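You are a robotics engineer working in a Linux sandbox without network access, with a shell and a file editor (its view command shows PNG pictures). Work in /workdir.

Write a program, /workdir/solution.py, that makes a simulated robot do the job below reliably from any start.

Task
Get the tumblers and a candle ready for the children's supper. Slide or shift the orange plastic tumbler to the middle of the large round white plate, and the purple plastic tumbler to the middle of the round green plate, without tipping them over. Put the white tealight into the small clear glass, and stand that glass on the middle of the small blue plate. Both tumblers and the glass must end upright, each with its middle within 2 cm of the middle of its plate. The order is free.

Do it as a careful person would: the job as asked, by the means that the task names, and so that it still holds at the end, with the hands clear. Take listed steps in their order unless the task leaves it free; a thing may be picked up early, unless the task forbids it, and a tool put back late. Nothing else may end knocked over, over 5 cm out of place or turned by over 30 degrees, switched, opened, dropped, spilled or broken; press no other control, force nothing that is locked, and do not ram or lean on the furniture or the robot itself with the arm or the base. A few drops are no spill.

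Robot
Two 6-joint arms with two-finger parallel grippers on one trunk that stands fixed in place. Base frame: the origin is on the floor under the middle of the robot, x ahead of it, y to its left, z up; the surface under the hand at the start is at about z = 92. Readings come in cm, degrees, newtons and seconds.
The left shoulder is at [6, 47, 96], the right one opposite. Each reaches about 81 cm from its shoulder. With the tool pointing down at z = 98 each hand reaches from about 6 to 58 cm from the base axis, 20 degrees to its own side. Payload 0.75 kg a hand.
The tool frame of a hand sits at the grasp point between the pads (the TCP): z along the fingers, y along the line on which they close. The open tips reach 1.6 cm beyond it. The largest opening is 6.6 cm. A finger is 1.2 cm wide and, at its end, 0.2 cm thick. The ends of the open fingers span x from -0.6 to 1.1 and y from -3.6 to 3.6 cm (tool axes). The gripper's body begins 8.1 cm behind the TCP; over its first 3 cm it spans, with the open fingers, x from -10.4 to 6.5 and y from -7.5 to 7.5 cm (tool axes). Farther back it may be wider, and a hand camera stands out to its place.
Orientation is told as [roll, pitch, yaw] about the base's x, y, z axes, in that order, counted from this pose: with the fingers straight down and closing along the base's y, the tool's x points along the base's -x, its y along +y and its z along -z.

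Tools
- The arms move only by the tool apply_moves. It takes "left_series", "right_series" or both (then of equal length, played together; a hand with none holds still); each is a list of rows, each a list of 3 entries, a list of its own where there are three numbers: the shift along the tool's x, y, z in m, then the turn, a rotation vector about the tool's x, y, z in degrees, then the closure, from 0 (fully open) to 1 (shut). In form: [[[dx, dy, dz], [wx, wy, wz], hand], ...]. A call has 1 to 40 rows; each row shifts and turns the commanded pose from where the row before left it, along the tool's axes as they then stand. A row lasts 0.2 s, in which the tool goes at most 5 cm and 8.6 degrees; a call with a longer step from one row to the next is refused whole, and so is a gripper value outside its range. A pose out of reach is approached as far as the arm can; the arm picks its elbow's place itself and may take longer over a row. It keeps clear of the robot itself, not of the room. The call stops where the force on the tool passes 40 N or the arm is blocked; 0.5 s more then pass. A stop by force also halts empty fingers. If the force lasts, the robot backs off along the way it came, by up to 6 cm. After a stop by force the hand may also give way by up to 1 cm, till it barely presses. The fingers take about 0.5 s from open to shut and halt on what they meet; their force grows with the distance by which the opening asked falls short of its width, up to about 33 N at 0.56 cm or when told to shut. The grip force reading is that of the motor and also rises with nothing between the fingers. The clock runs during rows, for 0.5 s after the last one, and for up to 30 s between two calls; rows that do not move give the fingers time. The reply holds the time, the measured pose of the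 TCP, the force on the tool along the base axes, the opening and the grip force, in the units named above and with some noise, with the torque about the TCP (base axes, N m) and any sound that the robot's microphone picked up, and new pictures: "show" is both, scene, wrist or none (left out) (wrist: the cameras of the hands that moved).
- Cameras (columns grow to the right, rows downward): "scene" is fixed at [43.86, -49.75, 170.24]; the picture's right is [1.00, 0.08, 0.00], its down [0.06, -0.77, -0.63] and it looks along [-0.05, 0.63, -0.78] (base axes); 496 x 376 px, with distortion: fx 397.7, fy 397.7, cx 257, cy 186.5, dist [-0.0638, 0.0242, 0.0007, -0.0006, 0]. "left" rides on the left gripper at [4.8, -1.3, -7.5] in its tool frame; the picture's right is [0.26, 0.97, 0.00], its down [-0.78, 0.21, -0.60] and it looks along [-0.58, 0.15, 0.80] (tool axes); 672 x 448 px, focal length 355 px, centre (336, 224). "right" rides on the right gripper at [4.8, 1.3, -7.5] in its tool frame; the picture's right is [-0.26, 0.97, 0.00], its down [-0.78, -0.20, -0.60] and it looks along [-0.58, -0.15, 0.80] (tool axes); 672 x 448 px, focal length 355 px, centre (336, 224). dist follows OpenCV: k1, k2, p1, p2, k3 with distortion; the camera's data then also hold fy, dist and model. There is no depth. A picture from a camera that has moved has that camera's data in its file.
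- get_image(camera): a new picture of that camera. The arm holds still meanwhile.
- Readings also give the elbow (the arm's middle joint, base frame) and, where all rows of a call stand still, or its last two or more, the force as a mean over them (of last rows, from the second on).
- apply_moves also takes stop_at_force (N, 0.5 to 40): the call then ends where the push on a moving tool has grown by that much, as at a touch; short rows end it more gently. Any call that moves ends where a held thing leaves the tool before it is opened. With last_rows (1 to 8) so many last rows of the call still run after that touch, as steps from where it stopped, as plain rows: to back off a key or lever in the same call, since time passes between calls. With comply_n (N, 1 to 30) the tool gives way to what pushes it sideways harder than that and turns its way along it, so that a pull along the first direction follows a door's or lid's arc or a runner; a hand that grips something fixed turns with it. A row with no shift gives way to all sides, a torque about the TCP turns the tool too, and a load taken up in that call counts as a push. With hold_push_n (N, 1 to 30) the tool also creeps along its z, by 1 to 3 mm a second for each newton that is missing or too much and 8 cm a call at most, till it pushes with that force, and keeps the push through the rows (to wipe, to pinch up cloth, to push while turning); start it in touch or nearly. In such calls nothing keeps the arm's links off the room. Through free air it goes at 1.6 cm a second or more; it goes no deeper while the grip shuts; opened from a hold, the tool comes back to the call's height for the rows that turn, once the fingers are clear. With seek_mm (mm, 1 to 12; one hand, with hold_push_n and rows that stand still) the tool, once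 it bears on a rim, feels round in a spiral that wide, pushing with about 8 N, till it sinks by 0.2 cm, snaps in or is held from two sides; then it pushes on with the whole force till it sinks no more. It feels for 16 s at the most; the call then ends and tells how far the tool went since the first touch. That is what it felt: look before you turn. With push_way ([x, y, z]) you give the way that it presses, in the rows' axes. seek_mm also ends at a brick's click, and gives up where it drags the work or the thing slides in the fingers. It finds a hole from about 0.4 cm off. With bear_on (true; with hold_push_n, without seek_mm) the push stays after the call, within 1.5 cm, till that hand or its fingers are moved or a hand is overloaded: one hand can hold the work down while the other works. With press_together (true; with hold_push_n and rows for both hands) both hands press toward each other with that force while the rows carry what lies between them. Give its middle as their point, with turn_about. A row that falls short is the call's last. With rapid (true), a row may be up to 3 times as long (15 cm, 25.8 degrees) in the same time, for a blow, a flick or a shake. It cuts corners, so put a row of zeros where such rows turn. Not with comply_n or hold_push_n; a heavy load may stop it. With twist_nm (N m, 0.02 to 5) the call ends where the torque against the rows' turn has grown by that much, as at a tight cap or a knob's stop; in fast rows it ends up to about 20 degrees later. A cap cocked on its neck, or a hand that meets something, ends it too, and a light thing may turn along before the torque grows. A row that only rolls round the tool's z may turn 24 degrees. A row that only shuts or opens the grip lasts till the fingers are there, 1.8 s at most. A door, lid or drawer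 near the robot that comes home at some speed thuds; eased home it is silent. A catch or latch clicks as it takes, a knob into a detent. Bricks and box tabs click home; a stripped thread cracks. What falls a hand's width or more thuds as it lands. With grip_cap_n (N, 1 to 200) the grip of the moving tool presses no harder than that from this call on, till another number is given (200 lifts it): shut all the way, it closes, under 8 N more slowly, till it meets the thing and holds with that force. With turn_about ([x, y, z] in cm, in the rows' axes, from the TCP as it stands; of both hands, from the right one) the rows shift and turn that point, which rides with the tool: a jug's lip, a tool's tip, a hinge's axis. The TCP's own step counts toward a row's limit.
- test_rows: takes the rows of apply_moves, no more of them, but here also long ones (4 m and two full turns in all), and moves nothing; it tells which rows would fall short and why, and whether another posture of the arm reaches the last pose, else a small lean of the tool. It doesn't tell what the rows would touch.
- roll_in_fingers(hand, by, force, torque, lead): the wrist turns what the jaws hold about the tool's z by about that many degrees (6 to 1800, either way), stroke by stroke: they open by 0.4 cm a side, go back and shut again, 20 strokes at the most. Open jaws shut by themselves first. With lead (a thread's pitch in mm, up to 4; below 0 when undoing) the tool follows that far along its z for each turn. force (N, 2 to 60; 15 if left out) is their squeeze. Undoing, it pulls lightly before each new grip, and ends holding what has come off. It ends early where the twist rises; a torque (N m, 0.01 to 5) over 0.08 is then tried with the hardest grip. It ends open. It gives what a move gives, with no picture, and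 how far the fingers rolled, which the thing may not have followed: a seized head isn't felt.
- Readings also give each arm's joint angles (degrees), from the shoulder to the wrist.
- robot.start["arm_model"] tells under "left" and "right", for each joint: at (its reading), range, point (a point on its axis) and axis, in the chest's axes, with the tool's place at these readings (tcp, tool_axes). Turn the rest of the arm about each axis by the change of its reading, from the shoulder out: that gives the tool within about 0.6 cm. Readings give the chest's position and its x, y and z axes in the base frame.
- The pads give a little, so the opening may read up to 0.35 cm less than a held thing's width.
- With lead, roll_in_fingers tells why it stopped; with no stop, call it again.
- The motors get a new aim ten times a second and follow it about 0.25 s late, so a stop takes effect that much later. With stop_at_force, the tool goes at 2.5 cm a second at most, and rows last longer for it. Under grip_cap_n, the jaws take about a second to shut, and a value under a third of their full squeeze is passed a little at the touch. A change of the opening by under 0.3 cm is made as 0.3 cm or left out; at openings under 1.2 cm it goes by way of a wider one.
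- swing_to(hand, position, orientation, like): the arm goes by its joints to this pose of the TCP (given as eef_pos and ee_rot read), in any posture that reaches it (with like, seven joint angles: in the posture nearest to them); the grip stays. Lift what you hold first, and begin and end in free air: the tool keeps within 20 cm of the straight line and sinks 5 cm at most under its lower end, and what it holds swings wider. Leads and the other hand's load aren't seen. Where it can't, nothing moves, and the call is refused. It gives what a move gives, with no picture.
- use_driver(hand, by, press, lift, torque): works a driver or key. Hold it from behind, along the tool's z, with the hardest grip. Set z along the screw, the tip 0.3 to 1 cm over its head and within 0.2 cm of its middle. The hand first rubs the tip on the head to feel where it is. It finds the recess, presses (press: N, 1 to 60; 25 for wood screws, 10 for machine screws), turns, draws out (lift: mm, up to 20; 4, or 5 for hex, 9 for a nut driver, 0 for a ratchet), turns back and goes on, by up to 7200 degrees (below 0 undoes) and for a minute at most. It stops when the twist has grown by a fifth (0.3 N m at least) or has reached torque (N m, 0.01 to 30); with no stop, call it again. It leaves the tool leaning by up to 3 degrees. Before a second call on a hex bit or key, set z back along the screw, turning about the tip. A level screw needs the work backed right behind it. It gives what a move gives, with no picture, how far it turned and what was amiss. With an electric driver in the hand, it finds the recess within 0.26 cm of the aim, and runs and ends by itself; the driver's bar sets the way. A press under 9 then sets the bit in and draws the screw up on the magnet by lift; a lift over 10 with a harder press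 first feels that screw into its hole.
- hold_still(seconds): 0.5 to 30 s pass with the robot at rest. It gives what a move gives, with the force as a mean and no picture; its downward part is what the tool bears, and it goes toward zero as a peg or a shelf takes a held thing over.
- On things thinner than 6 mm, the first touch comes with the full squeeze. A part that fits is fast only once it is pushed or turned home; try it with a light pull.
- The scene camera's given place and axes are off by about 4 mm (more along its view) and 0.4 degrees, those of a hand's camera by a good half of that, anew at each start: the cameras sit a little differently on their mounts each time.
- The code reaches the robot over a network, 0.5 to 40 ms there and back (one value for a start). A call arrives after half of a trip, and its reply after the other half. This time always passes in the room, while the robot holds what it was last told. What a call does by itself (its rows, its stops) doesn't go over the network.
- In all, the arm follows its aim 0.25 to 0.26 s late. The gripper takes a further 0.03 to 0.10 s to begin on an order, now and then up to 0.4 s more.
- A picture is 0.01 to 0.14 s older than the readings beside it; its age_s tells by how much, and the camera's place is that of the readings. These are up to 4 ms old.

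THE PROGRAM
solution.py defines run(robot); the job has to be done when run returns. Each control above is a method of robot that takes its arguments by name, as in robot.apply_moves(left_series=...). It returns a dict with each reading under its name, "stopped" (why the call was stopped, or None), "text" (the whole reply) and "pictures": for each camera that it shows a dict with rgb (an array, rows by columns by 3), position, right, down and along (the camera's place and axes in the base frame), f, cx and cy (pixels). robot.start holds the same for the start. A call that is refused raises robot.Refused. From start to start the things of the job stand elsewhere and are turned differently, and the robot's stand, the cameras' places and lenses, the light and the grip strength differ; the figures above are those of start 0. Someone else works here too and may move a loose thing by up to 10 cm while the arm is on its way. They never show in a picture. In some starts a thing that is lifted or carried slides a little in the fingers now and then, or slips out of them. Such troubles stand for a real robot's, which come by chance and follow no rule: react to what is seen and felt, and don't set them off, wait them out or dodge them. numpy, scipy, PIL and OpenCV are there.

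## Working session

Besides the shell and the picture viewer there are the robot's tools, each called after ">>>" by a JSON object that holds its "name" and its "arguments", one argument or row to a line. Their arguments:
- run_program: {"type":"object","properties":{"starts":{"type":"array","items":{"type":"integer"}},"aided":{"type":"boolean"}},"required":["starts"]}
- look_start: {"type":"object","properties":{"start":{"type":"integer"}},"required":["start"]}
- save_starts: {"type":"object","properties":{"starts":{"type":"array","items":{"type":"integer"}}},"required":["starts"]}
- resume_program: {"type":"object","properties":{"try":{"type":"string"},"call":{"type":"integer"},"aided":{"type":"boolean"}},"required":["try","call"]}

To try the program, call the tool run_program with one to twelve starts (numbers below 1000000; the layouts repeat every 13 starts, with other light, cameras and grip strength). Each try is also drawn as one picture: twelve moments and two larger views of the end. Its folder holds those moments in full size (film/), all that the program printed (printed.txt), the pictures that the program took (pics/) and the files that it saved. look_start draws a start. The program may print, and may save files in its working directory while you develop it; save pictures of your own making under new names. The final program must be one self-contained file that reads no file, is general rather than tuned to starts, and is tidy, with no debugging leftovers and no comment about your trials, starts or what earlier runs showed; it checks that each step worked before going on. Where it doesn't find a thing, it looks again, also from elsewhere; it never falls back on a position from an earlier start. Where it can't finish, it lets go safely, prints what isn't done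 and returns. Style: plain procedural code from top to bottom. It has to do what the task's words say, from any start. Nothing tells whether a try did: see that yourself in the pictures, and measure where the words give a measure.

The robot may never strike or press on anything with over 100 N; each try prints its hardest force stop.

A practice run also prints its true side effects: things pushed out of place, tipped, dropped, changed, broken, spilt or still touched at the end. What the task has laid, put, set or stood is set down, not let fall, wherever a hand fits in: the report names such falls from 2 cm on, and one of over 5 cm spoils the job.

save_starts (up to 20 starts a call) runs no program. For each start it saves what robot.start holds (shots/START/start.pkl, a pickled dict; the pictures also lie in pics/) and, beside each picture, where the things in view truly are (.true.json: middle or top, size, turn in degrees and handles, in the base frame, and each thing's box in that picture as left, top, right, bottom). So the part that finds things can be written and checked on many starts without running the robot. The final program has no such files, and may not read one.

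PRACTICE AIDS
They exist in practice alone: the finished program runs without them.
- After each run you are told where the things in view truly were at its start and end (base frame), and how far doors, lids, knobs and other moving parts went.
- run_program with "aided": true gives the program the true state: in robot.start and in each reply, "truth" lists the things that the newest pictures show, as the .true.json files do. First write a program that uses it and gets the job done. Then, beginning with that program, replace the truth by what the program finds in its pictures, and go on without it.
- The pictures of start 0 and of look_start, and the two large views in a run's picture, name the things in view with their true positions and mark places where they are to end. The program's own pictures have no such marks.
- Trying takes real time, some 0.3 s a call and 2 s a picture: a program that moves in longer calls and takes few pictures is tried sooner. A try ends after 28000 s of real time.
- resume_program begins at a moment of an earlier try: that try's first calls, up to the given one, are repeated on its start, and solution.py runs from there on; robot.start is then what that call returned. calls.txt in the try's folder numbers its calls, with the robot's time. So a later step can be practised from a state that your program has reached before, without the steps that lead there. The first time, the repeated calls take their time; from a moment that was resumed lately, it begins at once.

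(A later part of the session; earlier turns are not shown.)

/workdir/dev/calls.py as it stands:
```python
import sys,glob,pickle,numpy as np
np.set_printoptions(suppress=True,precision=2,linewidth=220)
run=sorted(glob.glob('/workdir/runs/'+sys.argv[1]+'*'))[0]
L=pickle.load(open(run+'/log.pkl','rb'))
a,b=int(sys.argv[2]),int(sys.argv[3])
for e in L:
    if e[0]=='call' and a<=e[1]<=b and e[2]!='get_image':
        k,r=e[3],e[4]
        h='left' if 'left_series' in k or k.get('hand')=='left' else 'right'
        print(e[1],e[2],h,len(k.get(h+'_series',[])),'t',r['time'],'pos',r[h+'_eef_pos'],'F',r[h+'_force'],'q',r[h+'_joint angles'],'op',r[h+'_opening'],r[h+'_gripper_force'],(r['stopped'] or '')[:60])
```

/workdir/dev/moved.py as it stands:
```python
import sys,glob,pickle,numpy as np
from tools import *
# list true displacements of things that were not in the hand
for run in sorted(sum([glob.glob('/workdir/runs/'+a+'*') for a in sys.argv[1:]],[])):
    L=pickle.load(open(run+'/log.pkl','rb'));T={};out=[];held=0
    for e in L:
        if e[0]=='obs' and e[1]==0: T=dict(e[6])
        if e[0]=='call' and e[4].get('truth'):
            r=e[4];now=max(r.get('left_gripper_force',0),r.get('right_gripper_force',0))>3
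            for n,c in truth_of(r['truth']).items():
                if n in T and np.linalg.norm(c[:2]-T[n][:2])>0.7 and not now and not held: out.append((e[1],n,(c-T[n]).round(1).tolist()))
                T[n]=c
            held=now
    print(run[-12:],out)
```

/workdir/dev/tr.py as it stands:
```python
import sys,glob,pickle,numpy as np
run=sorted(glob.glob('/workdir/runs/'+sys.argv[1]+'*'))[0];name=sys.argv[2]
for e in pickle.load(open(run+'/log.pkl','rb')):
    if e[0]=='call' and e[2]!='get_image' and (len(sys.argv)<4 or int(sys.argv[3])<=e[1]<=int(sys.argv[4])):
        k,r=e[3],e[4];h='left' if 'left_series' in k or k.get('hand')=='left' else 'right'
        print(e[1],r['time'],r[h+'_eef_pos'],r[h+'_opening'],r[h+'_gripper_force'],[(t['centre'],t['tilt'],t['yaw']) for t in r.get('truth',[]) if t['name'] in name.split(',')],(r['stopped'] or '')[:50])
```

>>> {"name": "run_program", "arguments": {
  "starts": [8,9,10,11,12,2],
  "aided": true
}}

```text
start 8: the program ran to its end; ended at 196 s after 99 calls; force stops 1, the hardest at 42 N; side effects: none; picture: runs/014_start8/film.png
truly, at the start (base frame, cm): orange beaker middle [38.7, -2.5, 96.8], turned -90.0 degrees; plate5 top [38.7, 2.0, 92.5], turned -90.0 degrees; purple beaker middle [38.7, -38.7, 96.8], turned -90.0 degrees; dirty plate top [38.7, -42.0, 92.5], turned -90.0 degrees; tealight middle [27.3, -22.4, 92.7], turned -137.0 degrees; juice glass middle [39.4, -24.9, 96.0], turned -71.0 degrees; side plate4 top [55.6, -21.7, 92.5], turned -92.0 degrees; green plate middle [38.7, -42.0, 93.1], turned -90.0 degrees; gas hob front left knob middle [35.5, 26.5, 94.0], turned to 0.0 degrees (shut 0.0, open 160.0); gas hob back left knob middle [47.2, 26.5, 94.0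], turned to 0.0 degrees (shut 0.0, open 160.0); side plate middle [55.6, -21.7, 93.1], turned -92.0 degrees; oven temperature dial middle [21.8, 34.0, 81.2], turned to 0.0 degrees (shut 0.0, open 250.0); washing machine power button middle [27.1, -32.1, 76.7], slid to -0.0 (shut 0.0, open 0.2); washing machine start button middle [27.1, -37.1, 76.7], slid to -0.0 (shut 0.0, open 0.2); gas hob back right knob middle [58.8, 26.5, 94.0], turned to 0.0 degrees (shut 0.0, open 160.0); dinner plate middle [38.7, 2.0, 93.1], turned -90.0 degrees
truly, at the end (base frame, cm): orange beaker middle [38.7, 2.3, 96.8], turned -91.0 degrees; plate5 top [38.7, 2.0, 92.5], turned -90.0 degrees; purple beaker middle [39.1, -41.7, 96.8], turned -92.0 degrees; dirty plate top [38.7, -42.0, 92.5], turned -90.0 degrees; juice glass middle [55.6, -21.8, 96.5], turned -68.0 degrees; side plate4 top [55.6, -21.7, 92.5], turned -92.0 degrees; green plate middle [38.7, -42.0, 93.1], turned -90.0 degrees; gas hob front left knob middle [35.5, 26.5, 94.0], turned to 0.0 degrees (shut 0.0, open 160.0); gas hob back left knob middle [47.2, 26.5, 94.0], turned to 0.0 degrees (shut 0.0, open 160.0); oven temperature dial middle [21.8, 34.0, 81.2], turned to 0.0 degrees (shut 0.0, open 250.0); washing machine start button middle [27.1, -37.1, 76.7], slid to -0.0 (shut 0.0, open 0.2); washing machine power button middle [27.1, -32.1, 76.7], slid to -0.0 (shut 0.0, open 0.2)
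truly, parts that move: gas hob front left knob turns from 0 (shut) to 160 (open) degrees: 0 at the start, 0 to 0 on the way, 0 at the end; gas hob back left knob turns from 0 (shut) to 160 (open) degrees: 0 at the start, 0 to 0 on the way, 0 at the end; oven temperature dial turns from 0 (shut) to 250 (open) degrees: 0 at the start, 0 to 0 on the way, 0 at the end; washing machine power button slides from 0 (shut) to 2 (open) mm: -0 at the start, -0 to -0 on the way, -0 at the end; washing machine start button slides from 0 (shut) to 2 (open) mm: -0 at the start, -0 to -0 on the way, -0 at the end; gas hob back right knob turns from 0 (shut) to 160 (open) degrees: 0 at the start, 0 to 0 on the way, 0 at the end; left middle socket switch turns from -7 (shut) to 7 (open) degrees: -7 at the start, -7 to -7 on the way, -7 at the end; right middle socket switch turns from -7 (shut) to 7 (open) degrees: -7 at the start, -7 to -7 on the way, -7 at the end
real 543 pics 26 60 moves 451 plans ['ora', 'pur', 'pur', 'tea', 'gla'] stops 1 slid 0 lose 0 look_at 6

start 9: the program ran to its end; ended at 159 s after 90 calls; force stops 0; side effects: none; picture: runs/014_start9/film.png
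truly, at the start (base frame, cm): orange beaker middle [42.0, -0.7, 96.8], turned -90.0 degrees; plate5 top [42.0, 3.8, 92.5], turned -90.0 degrees; purple beaker middle [42.0, -36.9, 96.8], turned -90.0 degrees; tealight middle [34.6, -15.9, 92.7], turned 125.0 degrees; juice glass middle [39.3, -24.0, 96.0], turned -35.0 degrees; side plate4 top [57.4, -18.5, 92.5], turned -4.0 degrees; gas hob front left knob middle [35.5, 41.5, 94.0], turned to 0.0 degrees (shut 0.0, open 160.0); gas hob back left knob middle [47.2, 41.5, 94.0], turned to 0.0 degrees (shut 0.0, open 160.0); green plate middle [42.0, -40.2, 93.1], turned -90.0 degrees; gas hob back right knob middle [58.8, 41.5, 94.0], turned to 0.0 degrees (shut 0.0, open 160.0); side plate middle [57.4, -18.5, 93.1], turned -4.0 degrees; dinner plate middle [42.0, 3.8, 93.1], turned -90.0 degrees
truly, at the end (base frame, cm): orange beaker middle [42.2, 4.0, 96.8], turned -90.0 degrees; plate5 top [42.0, 3.7, 92.5], turned -90.0 degrees; purple beaker middle [42.3, -40.1, 96.8], turned -90.0 degrees; dirty plate top [42.0, -40.2, 92.5], turned -90.0 degrees; juice glass middle [57.4, -18.6, 96.5], turned -35.0 degrees; side plate4 top [57.4, -18.5, 92.5], turned -4.0 degrees; gas hob front left knob middle [35.5, 41.5, 94.0], turned to 0.0 degrees (shut 0.0, open 160.0); green plate middle [42.0, -40.2, 93.1], turned -90.0 degrees; gas hob back left knob middle [47.2, 41.5, 94.0], turned to 0.0 degrees (shut 0.0, open 160.0); room thermostat middle [28.6, -78.2, 96.8], turned -152.0 degrees; gas hob back right knob middle [58.8, 41.5, 94.0], turned to 0.0 degrees (shut 0.0, open 160.0); black filling valve middle [44.0, -78.4, 97.0], turned to 0.0 degrees (shut 0.0, open 90.0); blue filling valve middle [55.0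, -80.4, 113.0], turned to 0.0 degrees (shut 0.0, open 90.0)
truly, parts that move: gas hob front left knob turns from 0 (shut) to 160 (open) degrees: 0 at the start, 0 to 0 on the way, 0 at the end; gas hob back left knob turns from 0 (shut) to 160 (open) degrees: 0 at the start, 0 to 0 on the way, 0 at the end; gas hob back right knob turns from 0 (shut) to 160 (open) degrees: 0 at the start, 0 to 0 on the way, 0 at the end; black filling valve turns from 0 (shut) to 90 (open) degrees: 0 at the start, 0 to 0 on the way, 0 at the end; blue filling valve turns from 0 (shut) to 90 (open) degrees: 0 at the start, 0 to 0 on the way, 0 at the end
real 454 pics 24 52 moves 377 plans ['ora', 'pur', 'tea', 'gla'] stops 0 slid 0 lose 0 look_at 1

start 10: the program ran to its end; ended at 179 s after 101 calls; force stops 0; side effects: none; picture: runs/014_start10/film.png
truly, at the start (base frame, cm): orange beaker middle [42.0, 7.9, 96.8], turned -90.0 degrees; purple beaker middle [42.0, -28.3, 96.8], turned -90.0 degrees; dirty plate top [42.0, -31.6, 92.5], turned -90.0 degrees; tealight middle [33.2, -10.5, 92.7], turned -37.0 degrees; juice glass middle [42.5, -15.8, 96.0], turned 156.0 degrees; side plate4 top [67.8, -5.8, 92.5], turned 171.0 degrees; gas hob front left knob middle [35.5, 46.5, 94.0], turned to 0.0 degrees (shut 0.0, open 160.0); gas hob back left knob middle [47.2, 46.5, 94.0], turned to 0.0 degrees (shut 0.0, open 160.0); green plate middle [42.0, -31.6, 93.1], turned -90.0 degrees; gas hob back right knob middle [58.8, 46.5, 94.0], turned to 0.0 degrees (shut 0.0, open 160.0); dinner plate middle [42.0, 12.4, 93.1], turned -90.0 degrees
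truly, at the end (base frame, cm): orange beaker middle [42.2, 12.5, 96.8], turned -91.0 degrees; plate5 top [42.0, 12.4, 92.5], turned -90.0 degrees; purple beaker middle [42.2, -31.8, 96.8], turned -90.0 degrees; dirty plate top [42.0, -31.6, 92.5], turned -90.0 degrees; juice glass middle [67.2, -6.2, 96.5], turned 156.0 degrees; side plate4 top [67.8, -5.8, 92.5], turned 171.0 degrees; gas hob front left knob middle [35.5, 46.5, 94.0], turned to 0.0 degrees (shut 0.0, open 160.0); gas hob back left knob middle [47.2, 46.5, 94.0], turned to 0.0 degrees (shut 0.0, open 160.0); thermostat minus button middle [29.5, -70.7, 95.2], slid to -0.0 (shut 0.0, open 0.2); room thermostat middle [28.6, -73.2, 96.8], turned -152.0 degrees; thermostat plus button middle [26.0, -72.6, 95.2], slid to -0.0 (shut 0.0, open 0.2); green plate middle [42.0, -31.6, 93.1], turned -90.0 degrees; black filling valve middle [44.0, -73.4, 97.0], turned to 0.0 degrees (shut 0.0, open 90.0); blue filling valve middle [55.0, -75.4, 113.0], turned to 0.0 degrees (shut 0.0, open 90.0); gas hob back right knob middle [58.8, 46.5, 94.0], turned to 0.0 degrees (shut 0.0, open 160.0)
truly, parts that move: gas hob front left knob turns from 0 (shut) to 160 (open) degrees: 0 at the start, 0 to 0 on the way, 0 at the end; gas hob back left knob turns from 0 (shut) to 160 (open) degrees: 0 at the start, 0 to 0 on the way, 0 at the end; gas hob back right knob turns from 0 (shut) to 160 (open) degrees: 0 at the start, 0 to 0 on the way, 0 at the end; black filling valve turns from 0 (shut) to 90 (open) degrees: 0 at the start, 0 to 0 on the way, 0 at the end; blue filling valve turns from 0 (shut) to 90 (open) degrees: 0 at the start, 0 to 0 on the way, 0 at the end; left middle socket switch turns from -7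 (shut) to 7 (open) degrees: -7 at the start, -7 to -7 on the way, -7 at the end; washer dryer wall switch turns from -7 (shut) to 7 (open) degrees: 7 at the start, 7 to 7 on the way, 7 at the end; right middle socket switch turns from -7 (shut) to 7 (open) degrees: -7 at the start, -7 to -7 on the way, -7 at the end
real 486 pics 27 54 moves 404 plans ['ora', 'pur', 'tea', 'gla'] stops 0 slid 0 lose 0 look_at 2

start 11: the program ran to its end; ended at 196 s after 109 calls; force stops 0; side effects: none; picture: runs/014_start11/film.png
truly, at the start (base frame, cm): orange beaker middle [47.0, 1.7, 96.8], turned -90.0 degrees; purple beaker middle [47.0, -34.5, 96.8], turned -90.0 degrees; dirty plate top [47.0, -37.8, 92.5], turned -90.0 degrees; tealight middle [34.4, -15.2, 92.7], turned 13.0 degrees; juice glass middle [41.3, -17.5, 96.0], turned -91.0 degrees; side plate4 top [61.0, -15.8, 92.5], turned -90.0 degrees; gas hob front left knob middle [40.5, 41.5, 94.0], turned to 0.0 degrees (shut 0.0, open 160.0); green plate middle [47.0, -37.8, 93.1], turned -90.0 degrees; gas hob back left knob middle [52.2, 41.5, 94.0], turned to 0.0 degrees (shut 0.0, open 160.0); gas hob back right knob middle [63.8, 41.5, 94.0], turned to 0.0 degrees (shut 0.0, open 160.0); side plate middle [61.0, -15.8, 93.1], turned -90.0 degrees
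truly, at the end (base frame, cm): orange beaker middle [47.1, 6.3, 96.8], turned -89.0 degrees; plate5 top [47.0, 6.1, 92.5], turned -90.0 degrees; purple beaker middle [47.2, -38.1, 96.8], turned -90.0 degrees; dirty plate top [47.0, -37.8, 92.5], turned -90.0 degrees; juice glass middle [61.2, -15.9, 96.5], turned -92.0 degrees; side plate4 top [61.0, -15.8, 92.5], turned -90.0 degrees; gas hob front left knob middle [40.5, 41.5, 94.0], turned to 0.0 degrees (shut 0.0, open 160.0); green plate middle [47.0, -37.8, 93.1], turned -90.0 degrees; gas hob back left knob middle [52.2, 41.5, 94.0], turned to 0.0 degrees (shut 0.0, open 160.0); room thermostat middle [33.6, -78.2, 96.8], turned -152.0 degrees; black filling valve middle [49.0, -78.4, 97.0], turned to 0.0 degrees (shut 0.0, open 90.0); gas hob back right knob middle [63.8, 41.5, 94.0], turned to 0.0 degrees (shut 0.0, open 160.0)
truly, parts that move: gas hob front left knob turns from 0 (shut) to 160 (open) degrees: 0 at the start, 0 to 0 on the way, 0 at the end; gas hob back left knob turns from 0 (shut) to 160 (open) degrees: 0 at the start, 0 to 0 on the way, 0 at the end; gas hob back right knob turns from 0 (shut) to 160 (open) degrees: 0 at the start, 0 to 0 on the way, 0 at the end; black filling valve turns from 0 (shut) to 90 (open) degrees: 0 at the start, 0 to 0 on the way, 0 at the end; blue filling valve turns from 0 (shut) to 90 (open) degrees: 0 at the start, 0 to 0 on the way, 0 at the end; washer dryer wall switch turns from -7 (shut) to 7 (open) degrees: 7 at the start, 7 to 7 on the way, 7 at the end; left boiler end socket switch turns from -7 (shut) to 7 (open) degrees: -7 at the start, -7 to -7 on the way, -7 at the end; right boiler end socket switch turns from -7 (shut) to 7 (open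) degrees: -7 at the start, -7 to -7 on the way, -7 at the end
real 516 pics 31 63 moves 424 plans ['ora', 'pur', 'tea', 'gla'] stops 0 slid 0 lose 0 look_at 5

start 12: the program ran to its end; ended at 221 s after 125 calls; force stops 0; side effects: none; picture: runs/014_start12/film.png
truly, at the start (base frame, cm): orange beaker middle [41.9, 2.5, 96.8], turned -90.0 degrees; plate5 top [41.9, 7.0, 92.5], turned -90.0 degrees; purple beaker middle [41.9, -33.7, 96.8], turned -90.0 degrees; tealight middle [33.9, -8.8, 92.7], turned 25.0 degrees; juice glass middle [32.3, -16.5, 96.0], turned -177.0 degrees; side plate4 top [66.5, -17.2, 92.5], turned -163.0 degrees; green plate middle [41.9, -37.0, 93.1], turned -90.0 degrees; gas hob front left knob middle [40.5, 31.5, 94.0], turned to 0.0 degrees (shut 0.0, open 160.0); gas hob back right knob middle [63.8, 31.5, 94.0], turned to 0.0 degrees (shut 0.0, open 160.0); dinner plate middle [41.9, 7.0, 93.1], turned -90.0 degrees
truly, at the end (base frame, cm): orange beaker middle [42.2, 6.9, 96.8], turned -91.0 degrees; plate5 top [41.9, 7.0, 92.5], turned -90.0 degrees; purple beaker middle [42.1, -36.8, 96.8], turned -89.0 degrees; dirty plate top [41.9, -37.0, 92.5], turned -90.0 degrees; juice glass middle [66.7, -17.5, 96.5], turned -175.0 degrees; side plate4 top [66.5, -17.2, 92.5], turned -163.0 degrees; gas hob front left knob middle [40.5, 31.5, 94.0], turned to 0.0 degrees (shut 0.0, open 160.0); green plate middle [41.9, -37.0, 93.1], turned -90.0 degrees; gas hob back left knob middle [52.2, 31.5, 94.0], turned to 0.0 degrees (shut 0.0, open 160.0); gas hob back right knob middle [63.8, 31.5, 94.0], turned to 0.0 degrees (shut 0.0, open 160.0); oven mode dial middle [26.8, 72.0, 81.2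], turned to 0.0 degrees (shut 0.0, open 240.0)
truly, parts that move: gas hob front left knob turns from 0 (shut) to 160 (open) degrees: 0 at the start, 0 to 0 on the way, 0 at the end; gas hob back right knob turns from 0 (shut) to 160 (open) degrees: 0 at the start, 0 to 0 on the way, 0 at the end; oven mode dial turns from 0 (shut) to 240 (open) degrees: 0 at the start, 0 to 0 on the way, 0 at the end; gas hob front right knob turns from 0 (shut) to 160 (open) degrees: 0 at the start, 0 to 0 on the way, 0 at the end; gas hob back left knob turns from 0 (shut) to 160 (open) degrees: 0 at the start, 0 to 0 on the way, 0 at the end; left middle socket switch turns from -7 (shut) to 7 (open) degrees: -7 at the start, -7 to -7 on the way, -7 at the end; right middle socket switch turns from -7 (shut) to 7 (open) degrees: -7 at the start, -7 to -7 on the way, -7 at the end
real 619 pics 35 70 moves 514 plans ['ora', 'pur', 'tea', 'tea', 'tea', 'tea', 'gla'] stops 0 slid 0 lose 3 look_at 0

start 2: the program ran to its end; ended at 197 s after 112 calls; force stops 0; side effects: none; picture: runs/014_start2/film.png
truly, at the start (base frame, cm): orange beaker middle [42.0, 17.3, 96.8], turned -90.0 degrees; plate5 top [42.0, 21.8, 92.5], turned -90.0 degrees; purple beaker middle [42.0, -18.9, 96.8], turned -90.0 degrees; tealight middle [27.9, -5.0, 92.7], turned -108.0 degrees; juice glass middle [45.7, 4.4, 96.0], turned 108.0 degrees; side plate4 top [68.9, -5.3, 92.5], turned -80.0 degrees; green plate middle [42.0, -22.2, 93.1], turned -90.0 degrees; dinner plate middle [42.0, 21.8, 93.1], turned -90.0 degrees; blue beaker middle [64.0, 19.8, 96.3], turned -90.0 degrees
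truly, at the end (base frame, cm): orange beaker middle [42.0, 21.9, 96.8], turned -92.0 degrees; plate5 top [42.0, 21.8, 92.5], turned -90.0 degrees; purple beaker middle [42.3, -22.2, 96.8], turned -90.0 degrees; dirty plate top [42.0, -22.2, 92.5], turned -90.0 degrees; tealight middle [68.3, -5.8, 94.1], turned -117.0 degrees; juice glass middle [68.2, -5.6, 96.5], turned 89.0 degrees; side plate4 top [68.9, -5.3, 92.5], turned -80.0 degrees; gas hob front left knob middle [35.5, 51.5, 94.0], turned to 0.0 degrees (shut 0.0, open 160.0); thermostat minus button middle [29.5, -65.7, 95.2], slid to -0.0 (shut 0.0, open 0.2); room thermostat middle [28.6, -68.2, 96.8], turned -152.0 degrees; black filling valve middle [44.0, -68.4, 97.0], turned to 0.0 degrees (shut 0.0, open 90.0); gas hob back left knob middle [47.2, 51.5, 94.0], turned to 0.0 degrees (shut 0.0, open 160.0); blue filling valve middle [55.0, -70.4, 113.0], turned to 0.0 degrees (shut 0.0, open 90.0); green plate middle [42.0, -22.2, 93.1], turned -90.0 degrees; dinner plate middle [42.0, 21.8, 93.1], turned -90.0 degrees; gas hob back right knob middle [58.8, 51.5, 94.0], turned to 0.0 degrees (shut 0.0, open 160.0)
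truly, parts that move: black filling valve turns from 0 (shut) to 90 (open) degrees: 0 at the start, 0 to 0 on the way, 0 at the end; blue filling valve turns from 0 (shut) to 90 (open) degrees: 0 at the start, 0 to 0 on the way, 0 at the end; gas hob front left knob turns from 0 (shut) to 160 (open) degrees: 0 at the start, 0 to 0 on the way, 0 at the end; gas hob back left knob turns from 0 (shut) to 160 (open) degrees: 0 at the start, 0 to 0 on the way, 0 at the end; gas hob back right knob turns from 0 (shut) to 160 (open) degrees: 0 at the start, 0 to 0 on the way, 0 at the end; gas hob front right knob turns from 0 (shut) to 160 (open) degrees: 0 at the start, 0 to 0 on the way, 0 at the end; thermostat minus button slides from 0 (shut) to 2 (open) mm: -0 at the start, -0 to -0 on the way, -0 at the end; right middle socket switch turns from -7 (shut) to 7 (open) degrees: -7 at the start, -7 to -7 on the way, -7 at the end
real 546 pics 26 61 moves 462 plans ['ora', 'pur', 'tea', 'gla'] stops 0 slid 0 lose 0 look_at 1
```

```bash
cd /workdir/runs; grep -v glide 014_start12/dbg.txt | sed -n '1,200p' | cut -c1-230 | awk '/PLAN tea/{f=1} f' | head -70
```

```text
[45] PLAN tealight [ 32.3  -17.19  98.9 ] ('right', array([0. , 0. , 0.9]), array([  33.86,   -9.43,   92.94, -130.  ,    0.  ]), array([54., 37., 65.,  0., 79.,  4.]))
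[46] travel ['right'] True t 77.7
[48]   obs right wh(0.44,1.00)[-0.0,-0.5,-0.1] or(1.00,1.00)[-0.0,-0.5,0.6] sp(0.61,1.00)[0.1,-0.5,0.0] gl(0.53,1.00)[0.0,-0.7,0.0] te(1.00,1.00)[-0.0,-0.6,0.1] [-0.2, 0.3, -0.7, -0.4, -0.1, 0.4, -0.5, -0.6, 0.1]
[50]   obs right wh(0.36,1.00)[-0.0,-0.5,-0.1] or(0.47,1.00)[-0.0,-0.5,0.5] [-0.1, 0.3, -0.8, -0.5, -0.1, 0.4, -0.5, -0.6, 0.1]
[50] lose ['tealight'] None t 83.3
[50] come_to ['right', 'tealight'] False t 83.3
[52] travel ['right'] True t 89.5
[53] text ['taken']
[53]   obs scene wh(1.00,1.00)[0.0,-0.5,-0.1] gr(0.86,0.97)[0.1,-0.8,-0.1] bl(1.00,1.00)[0.1,-0.7,-0.0] or(1.00,1.00)[0.0,-0.4,0.5] pu(1.00,1.00)[-0.0,-0.8,0.6] sp(0.86,0.86)[0.1,-0.5,0.0] gl(0.58,0.58)[-0.0,-0.7,0.0] te(0.97,0.97
[53] PLAN tealight [ 32.3  -17.17  98.94] ('right', array([0. , 0. , 0.9]), array([  33.87,   -9.5 ,   92.95, -110.  ,    0.  ]), array([ 54.,  37.,  65.,   0.,  79., -17.]))
[54] travel ['right'] True t 96.3
[55]   obs right wh(0.61,1.00)[0.0,-0.5,-0.1] or(1.00,1.00)[0.0,-0.4,0.5] gl(0.39,0.93)[-0.0,-0.7,0.1] te(1.00,1.00)[-0.0,-0.6,0.1] [-0.2, 0.3, -0.8, -0.5, -0.0, 0.4, -0.5, -0.6, 0.1]
[57]   obs right wh(0.31,0.85)[0.0,-0.5,-0.1] or(0.47,1.00)[0.0,-0.4,0.5] [-0.1, 0.3, -0.8, -0.6, -0.0, 0.4, -0.5, -0.6, 0.1]
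[57] lose ['tealight'] None t 100.5
[57] come_to ['right', 'tealight'] False t 100.5
[59] travel ['right'] True t 106.9
[60] text ['taken']
[60]   obs scene wh(1.00,1.00)[0.0,-0.5,-0.1] gr(0.86,0.97)[0.1,-0.8,-0.1] bl(1.00,1.00)[0.1,-0.7,-0.0] or(1.00,1.00)[0.0,-0.4,0.5] pu(1.00,1.00)[-0.0,-0.8,0.6] sp(0.89,0.89)[0.1,-0.5,0.0] gl(0.61,0.61)[0.0,-0.7,0.1] te(0.97,0.97)
[60] PLAN tealight [ 32.31 -17.16  98.96] ('right', array([0. , 0. , 0.9]), array([ 33.87,  -9.43,  93.01, -90.  ,   0.  ]), array([ 54.,  37.,  65.,   1.,  79., -37.]))
[61] travel ['right'] True t 113.0
[62]   obs right wh(0.50,1.00)[0.0,-0.5,-0.1] or(1.00,1.00)[0.0,-0.4,0.5] gl(0.31,0.92)[0.0,-0.6,0.1] te(1.00,1.00)[-0.0,-0.6,0.1] [-0.2, 0.4, -0.7, -0.5, -0.1, 0.4, -0.4, -0.6, 0.1]
[64]   obs right wh(0.42,1.00)[0.0,-0.5,-0.1] or(0.47,1.00)[0.0,-0.4,0.5] te(0.78,0.78)[-0.0,-0.6,0.1] [-0.2, 0.3, -0.7, -0.4, -0.0, 0.4, -0.4, -0.6, 0.1]
[66]   obs right or(0.47,1.00)[0.0,-0.4,0.5] [-0.2, 0.3, -0.7, -0.4, -0.0, 0.4, -0.4, -0.6, 0.1]
[66] lose ['tealight'] None t 119.7
[66] come_to ['right', 'tealight'] False t 119.7
[68] travel ['right'] True t 125.9
[69] text ['taken']
[69]   obs scene wh(1.00,1.00)[0.0,-0.5,-0.1] gr(0.86,0.97)[0.1,-0.8,-0.1] bl(1.00,1.00)[0.1,-0.7,-0.0] or(1.00,1.00)[0.0,-0.4,0.5] pu(1.00,1.00)[-0.0,-0.8,0.6] sp(0.86,0.86)[0.1,-0.5,0.0] te(0.97,0.97)[-0.0,-0.6,0.1] 
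[69] PLAN tealight [ 32.31 -17.15  98.96] ('right', array([0. , 0. , 0.9]), array([33.87, -9.44, 93.  , 80.  ,  0.  ]), array([ 53.,  35.,  67.,   0.,  78., 153.]))
[70] travel ['right'] True t 134.5
[71]   obs right gr(0.42,1.00)[0.1,-0.7,-0.1] gl(1.00,1.00)[0.0,-0.6,0.1] te(1.00,1.00)[-0.0,-0.7,0.1] [-0.1, 0.5, -0.7, -1.1, 0.3, 0.7, -0.5, -0.4, 0.2]
[73]   obs right gl(0.50,0.64)[0.0,-0.6,0.1] te(1.00,1.00)[-0.0,-0.6,0.0] [-0.0, 0.6, -0.7, -1.1, 0.3, 0.9, -0.5, -0.4, 0.2]
[78]   obs right te(1.00,1.00)[-0.0,-0.7,-0.0] [-0.0, 0.6, -0.7, -1.1, 0.3, 0.9, -0.4, -0.4, 0.2]
[80]   obs right te(1.00,1.00)[-0.0,-0.7,-0.0] [-0.0, 0.6, -0.7, -1.1, 0.3, 0.9, -0.4, -0.4, 0.2]
[82] come_to ['right', 'tealight'] True t 148.1
[83]   take {'hand': 'right', 'name': 'tealight', 'lean': np.float64(0.18988297460761014), 'offset': array([0.08, 0.13, 0.77]), 'opening': 3.62, 'filled': False}
[87]   go_along True [ 33.74  -9.36 102.76  80.02   0.19] [ 32.2  -17.05 102.76  80.     0.19] 5
[88]   obs right gl(0.58,0.95)[0.0,-0.7,0.1] [-0.0, 0.6, -0.7, -1.2, 0.3, 0.9, -0.4, -0.4, 0.2]
[88]   load {'hand': 'right', 'name': 'tealight', 'lean': np.float64(0.18988297460761014), 'offset': array([0.08, 0.13, 0.77]), 'opening': 3.62, 'filled': False}
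[88] carry [] [ 32.19 -17.05  99.76  80.     0.19] t 157.7
[91] lower [] None t 162.3
[95]   obs right gl(0.83,1.00)[0.0,-0.6,0.1] te(0.86,0.86)[-0.0,-0.7,1.0] [-0.0, 0.6, -0.7, -1.2, 0.3, 0.9, -0.4, -0.4, 0.2]
[95] let_go [] None t 167.8
[95] finish ['tealight'] None t 167.8
[95] PLAN glass [ 66.65 -17.83  92.45] ('right', array([0.64, 0.  , 2.63]), array([ 32.64, -16.59,  94.73,  60.  ,  40.  ]), array([ 43.,   3., 119.,  31.,  22., 138.]))
[96] travel ['right'] True t 174.5
[98]   obs right gl(1.00,1.00)[0.0,-0.6,0.1] te(0.89,0.89)[-0.1,-0.8,0.9] [-0.1, 0.5, -0.5, -1.4, 0.1, 1.0, -0.4, -0.4, 0.2]
[100]   obs right gl(0.64,1.00)[0.0,-0.6,0.1] [-0.1, 0.5, -0.3, -1.2, 0.0, 1.1, -0.4, -0.5, 0.3]
[103]   obs right gl(0.69,1.00)[0.0,-0.6,0.1] te(1.00,1.00)[-0.1,-0.7,0.9] [-0.2, 0.4, -0.2, -1.1, -0.0, 1.1, -0.4, -0.5, 0.4]
[105] come_to ['right', 'glass'] True t 187.2
[106]   take {'hand': 'right', 'name': 'glass', 'lean': np.float64(40.1222312019984), 'offset': array([ 0.85, -0.24,  2.64]), 'opening': 5.27, 'filled': np.True_}
[114]   go_along True [ 32.95 -16.53  98.68  59.76  40.12] [ 67.28 -17.21  98.68  60.    40.12] 19
[115]   obs right bl(0.67,0.92)[0.1,-0.6,-0.1] [-0.1, -0.0, -0.0, -0.5, -0.6, 1.1, -0.3, -0.5, 0.4]
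[115]   load {'hand': 'right', 'name': 'glass', 'lean': np.float64(40.1222312019984), 'offset': array([ 0.85, -0.24,  2.64]), 'opening': 5.24, 'filled': np.True_}
[115] carry [] [ 67.27 -17.21  95.07  60.    40.12] t 203.8
[119] lower [] None t 211.1
[123]   obs right gl(0.64,1.00)[0.0,-0.6,0.6] te(0.56,0.56)[0.1,-0.5,1.4] [0.0, -0.0, 0.1, -0.9, -0.5, 1.1, -0.2, -0.4, 0.4]
[123] let_go [] None t 216.5
[123] finish ['glass'] None t 216.5
[124] travel ['right'] True t 221.1
[125] text ['taken']
[125]   obs scene wh(1.00,1.00)[0.0,-0.4,-0.1] gr(0.86,0.97)[0.1,-0.7,-0.1] bl(1.00,1.00)[0.1,-0.6,-0.1] or(1.00,1.00)[0.0,-0.4,0.5] pu(1.00,1.00)[-0.0,-0.7,0.6] sp(0.83,0.83)[0.1,-0.4,0.0] gl(0.75,0.75)[0.1,-0.7,0.6] te(0.94,0.94
[125] review [] [] t 221.1
```

```bash
cd /workdir/runs; grep -v 'glide True' 014_start8/dbg.txt | cut -c1-260 | head -64
```

```text
[0]   obs scene wh(0.89,0.89)[0.6,0.1,0.0] gr(0.86,0.86)[0.5,-0.1,-0.0] bl(0.94,0.94)[0.9,0.0,-0.0] or(0.94,0.94)[0.9,0.1,0.5] pu(0.86,0.86)[0.7,-0.1,0.5] sp(0.83,0.83)[61.8,0.2,92.0] te(0.83,0.83)[0.7,-0.0,-0.0] 
[0]   obs left  [0.0, 0.0, 0.0, 0.0, 0.0, 0.0, 0.0, 0.0, 0.0]
[0]   obs right gr(0.86,1.00)[0.3,-0.2,-0.0] bl(0.67,1.00)[0.4,-0.2,0.0] or(0.31,0.92)[0.3,-0.2,0.5] pu(0.97,0.97)[0.4,-0.3,0.5] te(0.58,1.00)[0.4,-0.1,0.0] [-0.0, 0.0, -0.0, -0.3, 0.6, -2.1, 0.4, -0.3, 0.2]
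[3] travel ['right'] True t 6.1
[4] text ['taken']
[4]   obs scene wh(0.89,1.00)[0.2,-0.1,0.0] gr(0.61,0.69)[0.5,-0.3,-0.0] bl(1.00,1.00)[0.6,-0.2,0.0] or(0.94,0.94)[0.5,-0.2,0.5] pu(0.89,0.89)[0.6,-0.3,0.5] sp(0.78,0.78)[61.4,-0.0,92.0] te(0.78,0.78)[0.5,-0.1,0.0] 
[5] travel ['right'] True t 11.8
[6]   obs right wh(0.72,1.00)[0.3,-0.2,-0.0] bl(0.31,1.00)[0.4,-0.2,-0.0] or(0.78,0.97)[0.2,-0.2,0.6] sp(0.44,1.00)[0.5,-0.1,-0.0] [0.1, 0.2, -0.1, 0.2, 0.6, -2.3, 0.6, -0.4, 0.2]
[6] look_at [] {'spare', 'white', 'orange', 'blue'} t 12.5
[7] travel ['right'] True t 17.9
[8] travel ['left'] True t 23.6
[9]   obs left wh(0.42,0.88)[0.4,-0.2,-0.1] bl(0.61,0.92)[0.6,-0.2,-0.0] or(1.00,1.00)[0.3,-0.2,0.6] [-0.1, 0.1, 0.0, 1.4, -2.1, -2.2, -0.3, -0.1, -0.6]
[9] look_at [] {'white', 'orange', 'blue'} t 24.3
[10] travel ['left'] True t 30.2
[11] travel ['right'] True t 34.9
[12]   obs right wh(0.75,0.90)[0.2,-0.3,-0.1] bl(0.28,1.00)[0.4,-0.3,-0.0] or(0.31,0.79)[0.2,-0.3,0.6] sp(0.83,0.83)[0.4,-0.2,0.0] [0.1, 0.2, -0.1, 0.1, 0.8, -2.1, 0.7, -0.4, 0.2]
[12] look_at [] {'spare', 'white', 'orange', 'blue'} t 35.7
[13] travel ['right'] True t 38.5
[14]   obs right wh(0.53,1.00)[0.4,-0.1,-0.1] or(0.83,1.00)[0.3,-0.2,0.5] te(1.00,1.00)[0.4,-0.2,0.0] [0.5, 0.2, -0.0, -0.1, 0.1, -1.8, 0.7, -0.7, 0.2]
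[14] look_at [] {'tealight', 'white', 'orange'} t 39.2
[15] travel ['right'] True t 42.5
[16]   obs right wh(0.31,0.92)[0.4,-0.1,-0.1] gr(0.33,0.86)[0.3,-0.3,-0.0] bl(0.83,1.00)[0.5,-0.2,-0.1] pu(0.28,0.67)[0.4,-0.3,0.5] gl(0.69,1.00)[0.2,-0.3,0.0] te(0.47,1.00)[0.3,-0.2,0.1] [0.4, 0.1, -0.1, -0.3, 0.5, -1.7, 0.7, -0.5, 0.2]
[16] look_at [] {'green', 'purple', 'white', 'tealight', 'glass', 'blue'} t 43.2
[16] PLAN orange [39.08  1.92 92.42] ('right', array([0.77, 0.  , 2.28]), array([39.3 , -1.95, 94.83, 70.  , 40.  ]), array([ 49.,  29.,  84.,  26.,  31., 143.]))
[17] travel ['right'] True t 49.0
[18]   obs right wh(0.61,1.00)[0.3,-0.1,-0.1] or(0.86,0.86)[0.3,-0.2,0.6] [0.4, 0.0, 0.2, -0.1, 0.2, -1.7, 0.7, -0.4, 0.0]
[21]   obs right wh(0.47,1.00)[0.4,-0.1,-0.1] or(0.39,0.67)[0.3,-0.2,0.6] [0.4, -0.1, 0.2, 0.1, 0.3, -1.7, 0.7, -0.4, 0.0]
[26]   obs right wh(0.44,1.00)[0.3,-0.1,-0.1] or(0.56,1.00)[0.3,-0.2,0.6] [0.3, -0.0, 0.1, 0.1, 0.5, -1.7, 0.8, -0.4, -0.0]
[28] come_to ['right', 'orange'] True t 62.2
[29]   take {'hand': 'right', 'name': 'orange', 'lean': np.float64(39.56757104634155), 'offset': array([0.79, 0.14, 2.13]), 'opening': 5.85, 'filled': False}
[32]   go_along True [39.17 -1.92 95.52 70.09 39.57] [39.19  2.65 95.52 70.   39.57] 4
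[33]   obs right  [0.3, -0.0, 0.1, 0.1, 0.5, -1.7, 0.8, -0.4, -0.0]
[34] text ['taken']
[34]   obs scene wh(0.78,0.85)[0.4,-0.2,-0.1] gr(0.72,0.81)[0.4,-0.4,-0.0] or(0.78,0.78)[0.3,-0.4,2.1] te(0.86,0.86)[0.4,-0.3,0.1] 
[34]   load {'hand': 'right', 'name': 'orange', 'lean': np.float64(39.56757104634155), 'offset': array([0.79, 0.14, 2.13]), 'opening': 5.85, 'filled': False}
[34] carry [] [39.25  2.61 94.52 70.   39.57] t 68.6
[36] lower [] None t 72.4
[39]   obs right wh(0.47,1.00)[0.4,-0.2,-0.1] or(0.50,1.00)[0.4,-0.3,0.5] [0.4, -0.1, 0.1, -0.0, 0.6, -1.8, 0.9, -0.5, -0.0]
[39] let_go [] None t 77.0
[39] finish ['orange'] None t 77.0
[39] PLAN purple [ 39.15 -42.4   92.47] ('right', array([0.77, 0.  , 2.28]), array([ 39.88, -38.74,  94.79,  30.  ,  40.  ]), array([  4., -10., 130.,  36.,  27., 129.]))
[40] travel ['right'] True t 82.3
[41]   obs right gr(0.67,0.96)[0.5,-0.4,-0.1] pu(0.97,0.97)[0.5,-0.4,0.5] gl(0.69,0.81)[0.5,-0.3,0.1] te(0.69,1.00)[0.4,-0.3,0.1] [0.3, -0.1, 0.0, -0.2, 0.7, -2.0, 0.8, -0.5, 0.1]
[44] STOPPED apply_moves stopped in row 1 (right hand): the force on the tool passed its limit at 42 N (the readings are from after the stop); the commanded pose is now the measured one
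[44] text ['stops so far: 1, the hardest at 42 N', 'stopped in row 1 (right hand): the force on the tool passed its limit at 42 N (the readings are from after the stop); the commanded pose is now the measured one']
[44]   glide False [ 36.3 -40.8  99.8  30.   40. ] off [ 0.4  -0.33  1.12  0.83  1.86] lead [0. 0. 0. 0. 0. 0.] op 6.61 0.1
[44] come_to ['right', 'purple'] False t 87.9
[45] text ['stops so far: 1, the hardest at 42 N']
[45] PLAN purple [ 39.19 -42.41  92.42] ('right', array([0.77, 0.  , 2.28]), array([ 39.72, -38.51,  94.8 ,  50.  ,  40.  ]), array([ -5.,  -3., 124.,  49.,  44.,  96.]))
[46] text ['stops so far: 1, the hardest at 42 N']
[46] travel ['right'] True t 92.6
[47] text ['stops so far: 1, the hardest at 42 N']
[47]   obs right gr(0.75,1.00)[0.5,-0.4,-0.1] pu(0.83,0.97)[0.4,-0.4,0.5] te(1.00,1.00)[0.4,-0.3,0.1] [0.2, -0.2, 0.1, -0.2, 0.6, -1.9, 0.7, -0.4, 0.1]
[47] come_to ['right', 'purple'] False t 93.3
[47] finish ['purple'] None t 93.3
[47] PLAN tealight [ 39.87 -25.18  99.  ] ('right', array([0. , 0. , 0.9]), array([  27.71,  -22.7 ,   92.99, -140.  ,    0.  ]), array([ 49.,  10., 103.,   0.,  67.,  11.]))
[48] text ['stops so far: 1, the hardest at 42 N']
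[48] travel ['right'] True t 103.4
[49] text ['stops so far: 1, the hardest at 42 N']
[50] text ['stops so far: 1, the hardest at 42 N']
[50]   obs right wh(0.44,1.00)[0.5,-0.2,-0.1] gr(0.44,1.00)[0.5,-0.4,-0.1] bl(0.44,0.89)[0.6,-0.3,-0.1] or(0.28,1.00)[0.4,-0.2,0.6] sp(0.69,0.69)[0.7,-0.1,0.0] gl(0.36,0.81)[0.5,-0.3,0.1] te(1.00,1.00)[0.4,-0.3,0.1] [0.4, 0.1, 0.1, -0.8, 0.5, -1.7, 0.5, -0.3, 
[51] text ['stops so far: 1, the hardest at 42 N']
[52] text ['stops so far: 1, the hardest at 42 N']
[52]   obs right te(1.00,1.00)[0.4,-0.3,0.1] [0.3, 0.0, 0.0, -0.9, 0.5, -1.8, 0.5, -0.3, 0.1]
```

```bash
cd /workdir/dev; python tr.py 014_start8 'purple beaker' 38 48; python calls.py 014_start8 39 46; python moved.py 014; grep -n glide ../runs/014_start8/dbg.txt | sed -n 7,11p | cut -c1-220; cat show.py
```

```text
38 76.3 [36.89, -2.03, 99.95] 6.61 0.1 [([38.7, -38.7, 96.8], 0, -90.0)] 
39 77.0 [36.88, -2.08, 99.96] 6.61 0.0 [([38.7, -38.7, 96.8], 0, -90.0)] 
40 82.3 [32.31, -41.29, 107.4] 6.61 0.1 [([38.7, -38.7, 96.8], 0, -90.0)] 
41 83.0 [32.23, -41.36, 107.32] 6.61 0.1 [([38.7, -38.7, 96.8], 0, -90.0)] 
42 85.6 [35.14, -41.27, 101.99] 6.58 0.0 [([39.1, -41.7, 96.8], 1, -93.0)] 
43 86.8 [35.11, -41.31, 101.89] 6.61 0.0 [([39.1, -41.7, 96.8], 1, -93.0)] 
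44 87.9 [35.07, -41.33, 101.94] 6.61 0.1 [([39.1, -41.7, 96.8], 1, -93.0)] stopped in row 1 (right hand): the force on the to
45 90.0 [31.55, -43.47, 106.67] 6.61 0.1 [([39.1, -41.7, 96.8], 0, -92.0)] 
46 92.6 [34.08, -42.38, 106.17] 6.61 0.1 [([39.1, -41.7, 96.8], 0, -92.0)] 
47 93.3 [34.15, -42.41, 106.15] 6.61 0.0 [([39.1, -41.7, 96.8], 0, -92.0)] 
48 103.4 [25.02, -24.79, 106.37] 6.61 0.0 [([39.1, -41.7, 96.8], 0, -92.0)] 
39 apply_moves right 1 t 77.0 pos [36.88, -2.08, 99.96] F [10.0, 13.3, -1.0] q [51.3, 14.8, 0.0, 90.8, 19.1, 38.1, 152.4] op 6.61 0.0 
40 apply_moves right 18 t 82.3 pos [32.31, -41.29, 107.4] F [9.7, 2.0, 4.5] q [-1.8, -47.7, 0.0, 139.4, 28.9, 42.7, 134.3] op 6.61 0.1 
41 apply_moves right 1 t 83.0 pos [32.23, -41.36, 107.32] F [10.3, 2.9, 4.9] q [-2.0, -47.9, 0.0, 139.6, 28.9, 42.8, 134.2] op 6.61 0.1 
42 apply_moves right 7 t 85.6 pos [35.14, -41.27, 101.99] F [-16.0, -2.0, 8.6] q [-1.9, -34.1, 0.0, 138.6, 30.7, 40.9, 132.9] op 6.58 0.0 
43 apply_moves right 3 t 86.8 pos [35.11, -41.31, 101.89] F [-0.3, -2.8, 30.3] q [-1.9, -34.0, 0.0, 138.7, 30.4, 41.0, 132.5] op 6.61 0.0 
44 apply_moves right 1 t 87.9 pos [35.07, -41.33, 101.94] F [-0.5, 1.6, -1.1] q [-1.8, -34.2, 0.0, 138.6, 30.2, 41.1, 132.3] op 6.61 0.1 stopped in row 1 (right hand): the force on the tool passed 
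45 apply_moves right 8 t 90.0 pos [31.55, -43.47, 106.67] F [3.0, 1.7, -8.7] q [-12.6, -42.2, 0.0, 133.6, 31.8, 59.0, 129.9] op 6.61 0.1 
46 apply_moves right 5 t 92.6 pos [34.08, -42.38, 106.17] F [-7.8, 4.4, -6.6] q [-14.8, -35.3, 0.0, 133.1, 43.2, 58.3, 98.9] op 6.61 0.1 
/014_start10 []
/014_start11 []
/014_start12 []
s/014_start2 []
s/014_start8 [(42, 'purple', [0.4, -3.0, 0.0])]
s/014_start9 []
44:[38]   glide True [37.8 -1.3 99.6 69.9 40.1] off [ 0.11  0.1  -0.87  0.09 -1.12] lead [-0.1 -2.4 -0.1 -0.6  0.4  0.3] op 6.61 0.1
53:[44]   glide False [ 36.3 -40.8  99.8  30.   40. ] off [ 0.4  -0.33  1.12  0.83  1.86] lead [0. 0. 0. 0. 0. 0.] op 6.61 0.1
56:[45]   glide True [ 33.1 -43.1 105.7  30.8  41.9] off [ 0.21 -0.04 -0.12 -0.17 -0.24] lead [-0.9 -1.1 -0.4  0.8  1.  -1. ] op 6.61 0.1
71:[51]   glide True [  27.7  -22.7   96.6 -140.     0. ] off [-0.08 -0.03 -0.22 -0.02 -0.57] lead [-0.3  0.1  0.2  0.4  0.2 -0.6] op 5.4 0.1
76:[54]   glide True [  27.7  -22.7   94.6 -140.     0. ] off [-0.02  0.02 -0.03 -0.23  0.1 ] lead [ 0.3 -0.   0.5  0.2 -0.1 -0.3] op 5.4 0.0
import sys,pickle
from tools import *
import sol
def obs(run):
    return [e for e in pickle.load(open(glob.glob(f'/workdir/runs/{run}*/log.pkl')[0],'rb')) if e[0]=='obs']
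def pic(e,marks=None):
    _,n,c,p,w,now,T,F=e;im=p['rgb'].copy()
    for k,f in F.items():
        u=f['rays'][:,:2]*p['f']+[p['cx'],p['cy']]
        for a in u: cv2.circle(im,(int(a[0]),int(a[1])),2,(255,255,0),-1)
    cv2.putText(im,f'{n} {c}',(5,18),0,.6,(0,255,255),2)
    return im
if __name__=='__main__':
    O=obs(sys.argv[1]);want=list(map(int,sys.argv[2:]))
    ims=[pic(e) for e in O if e[1] in want]
    mosaic(ims,2 if len(ims)<=4 else 3)
```

```bash
cd /workdir/dev; rm -f m.png; python show.py 014_start12 50 57 66 73; cat marks.py replay.py
```

```text
import sys,copy
from show import *
from sol import *
np.set_printoptions(suppress=True,precision=2,linewidth=220)
def view_for(e):
    _,n,c,p,w,now,T,F=e;w=copy.deepcopy(w);w['now']=now;got={}
    orig=sol.find_things
    def ft(world,view,*a): got['v']=view;got['a']=a;got['f']=orig(world,view,*a);return got['f']
    sol.find_things=ft;observe(w,c,p);sol.find_things=orig
    return w,got
if __name__=='__main__':
  ims=[]
  for spec in sys.argv[1:]:
    run,n,name=spec.split(':')[:3];e=[e for e in obs(run) if e[1]==int(n)][0]
    fo=sol.fit_outline
    def f2(view,nm,level,xy,scale,doubt):
        r=fo(view,nm,level,xy,scale,doubt)
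        if nm==name: print(spec,xy,round(scale,2),r and {k:np.round(v,2) for k,v in r.items() if k not in('rays','blur')})
        return r
    sol.fit_outline=f2;w,g=view_for(e);sol.fit_outline=fo
    v=g['v'];im=e[3]['rgb'];k=1 if e[2]!='scene' else 3
    im=cv2.resize(im,None,fx=k,fy=k,interpolation=cv2.INTER_CUBIC)
    for u in v['marks'][name][0]*k: im[int(u[1]),int(u[0])]=(255,255,0)
    if k>1:
        c=(to_pixels(v,foot_of(w,name)+[0,0,4])*k).astype(int);im=np.pad(im,((400,400),(400,400),(0,0)))[c[1]+176:c[1]+624,c[0]+64:c[0]+736]
    ims.append(im)
  mosaic(ims,3)
import sys,copy,time
from show import *
from sol import *
np.set_printoptions(suppress=True,precision=2,linewidth=220)
orig=sol.find_things;last={}
def ft(*a):
    f=orig(*a);last.clear();last.update(f);return f
sol.find_things=ft
O=obs(sys.argv[1]);want=list(map(int,sys.argv[2:]));ims=[]
w=None;prev=None
for e in O:
    _,n,c,p,w0,now,T,F=e
    if w is None:
        w=copy.deepcopy(w0);w['state']=np.r_[np.zeros(24),np.ravel([[50,0,92+.5*(k in('orange','purple'))] for k in SHAPE])]
        w['cover']=np.diag(np.r_[ARM_DOUBT,ARM_DOUBT,[.4]*3,[.5]*3,[40,40,.05]*8]**2);w['known']=set();prev={}
    for k in T:
        if k in prev and k in GOAL and np.linalg.norm(T[k]-prev[k])>.15:
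            expect(w,k,np.r_[foot_of(w,k)[:2]+(T[k]-prev[k])[:2],T[k][2]-{'glass':4,'tealight':.75}.get(k,4.3)],1,.1)
    prev=dict(T);w['now']=now;t=time.time()
    r=observe(w,c,p)
    print(n,c[0],f'{time.time()-t:.1f}',' '.join(f"{k[:2]}{'' if k in r else '!'}({f['share']:.2f},{f['of_visible']:.2f})"+(str((foot_of(w,k)-np.r_[T[k][:2],92]).round(1).tolist()).replace(' ','') if k in T else '') for k,f in last.items()),w['state'][SLOT[c]].round(1).tolist() if c!='scene' else '')
    if n in want: ims.append(pic(('',n,c,p,w,now,T,dict(last))))
    if want and n>=max(want): break
if ims: mosaic(ims,3)
```

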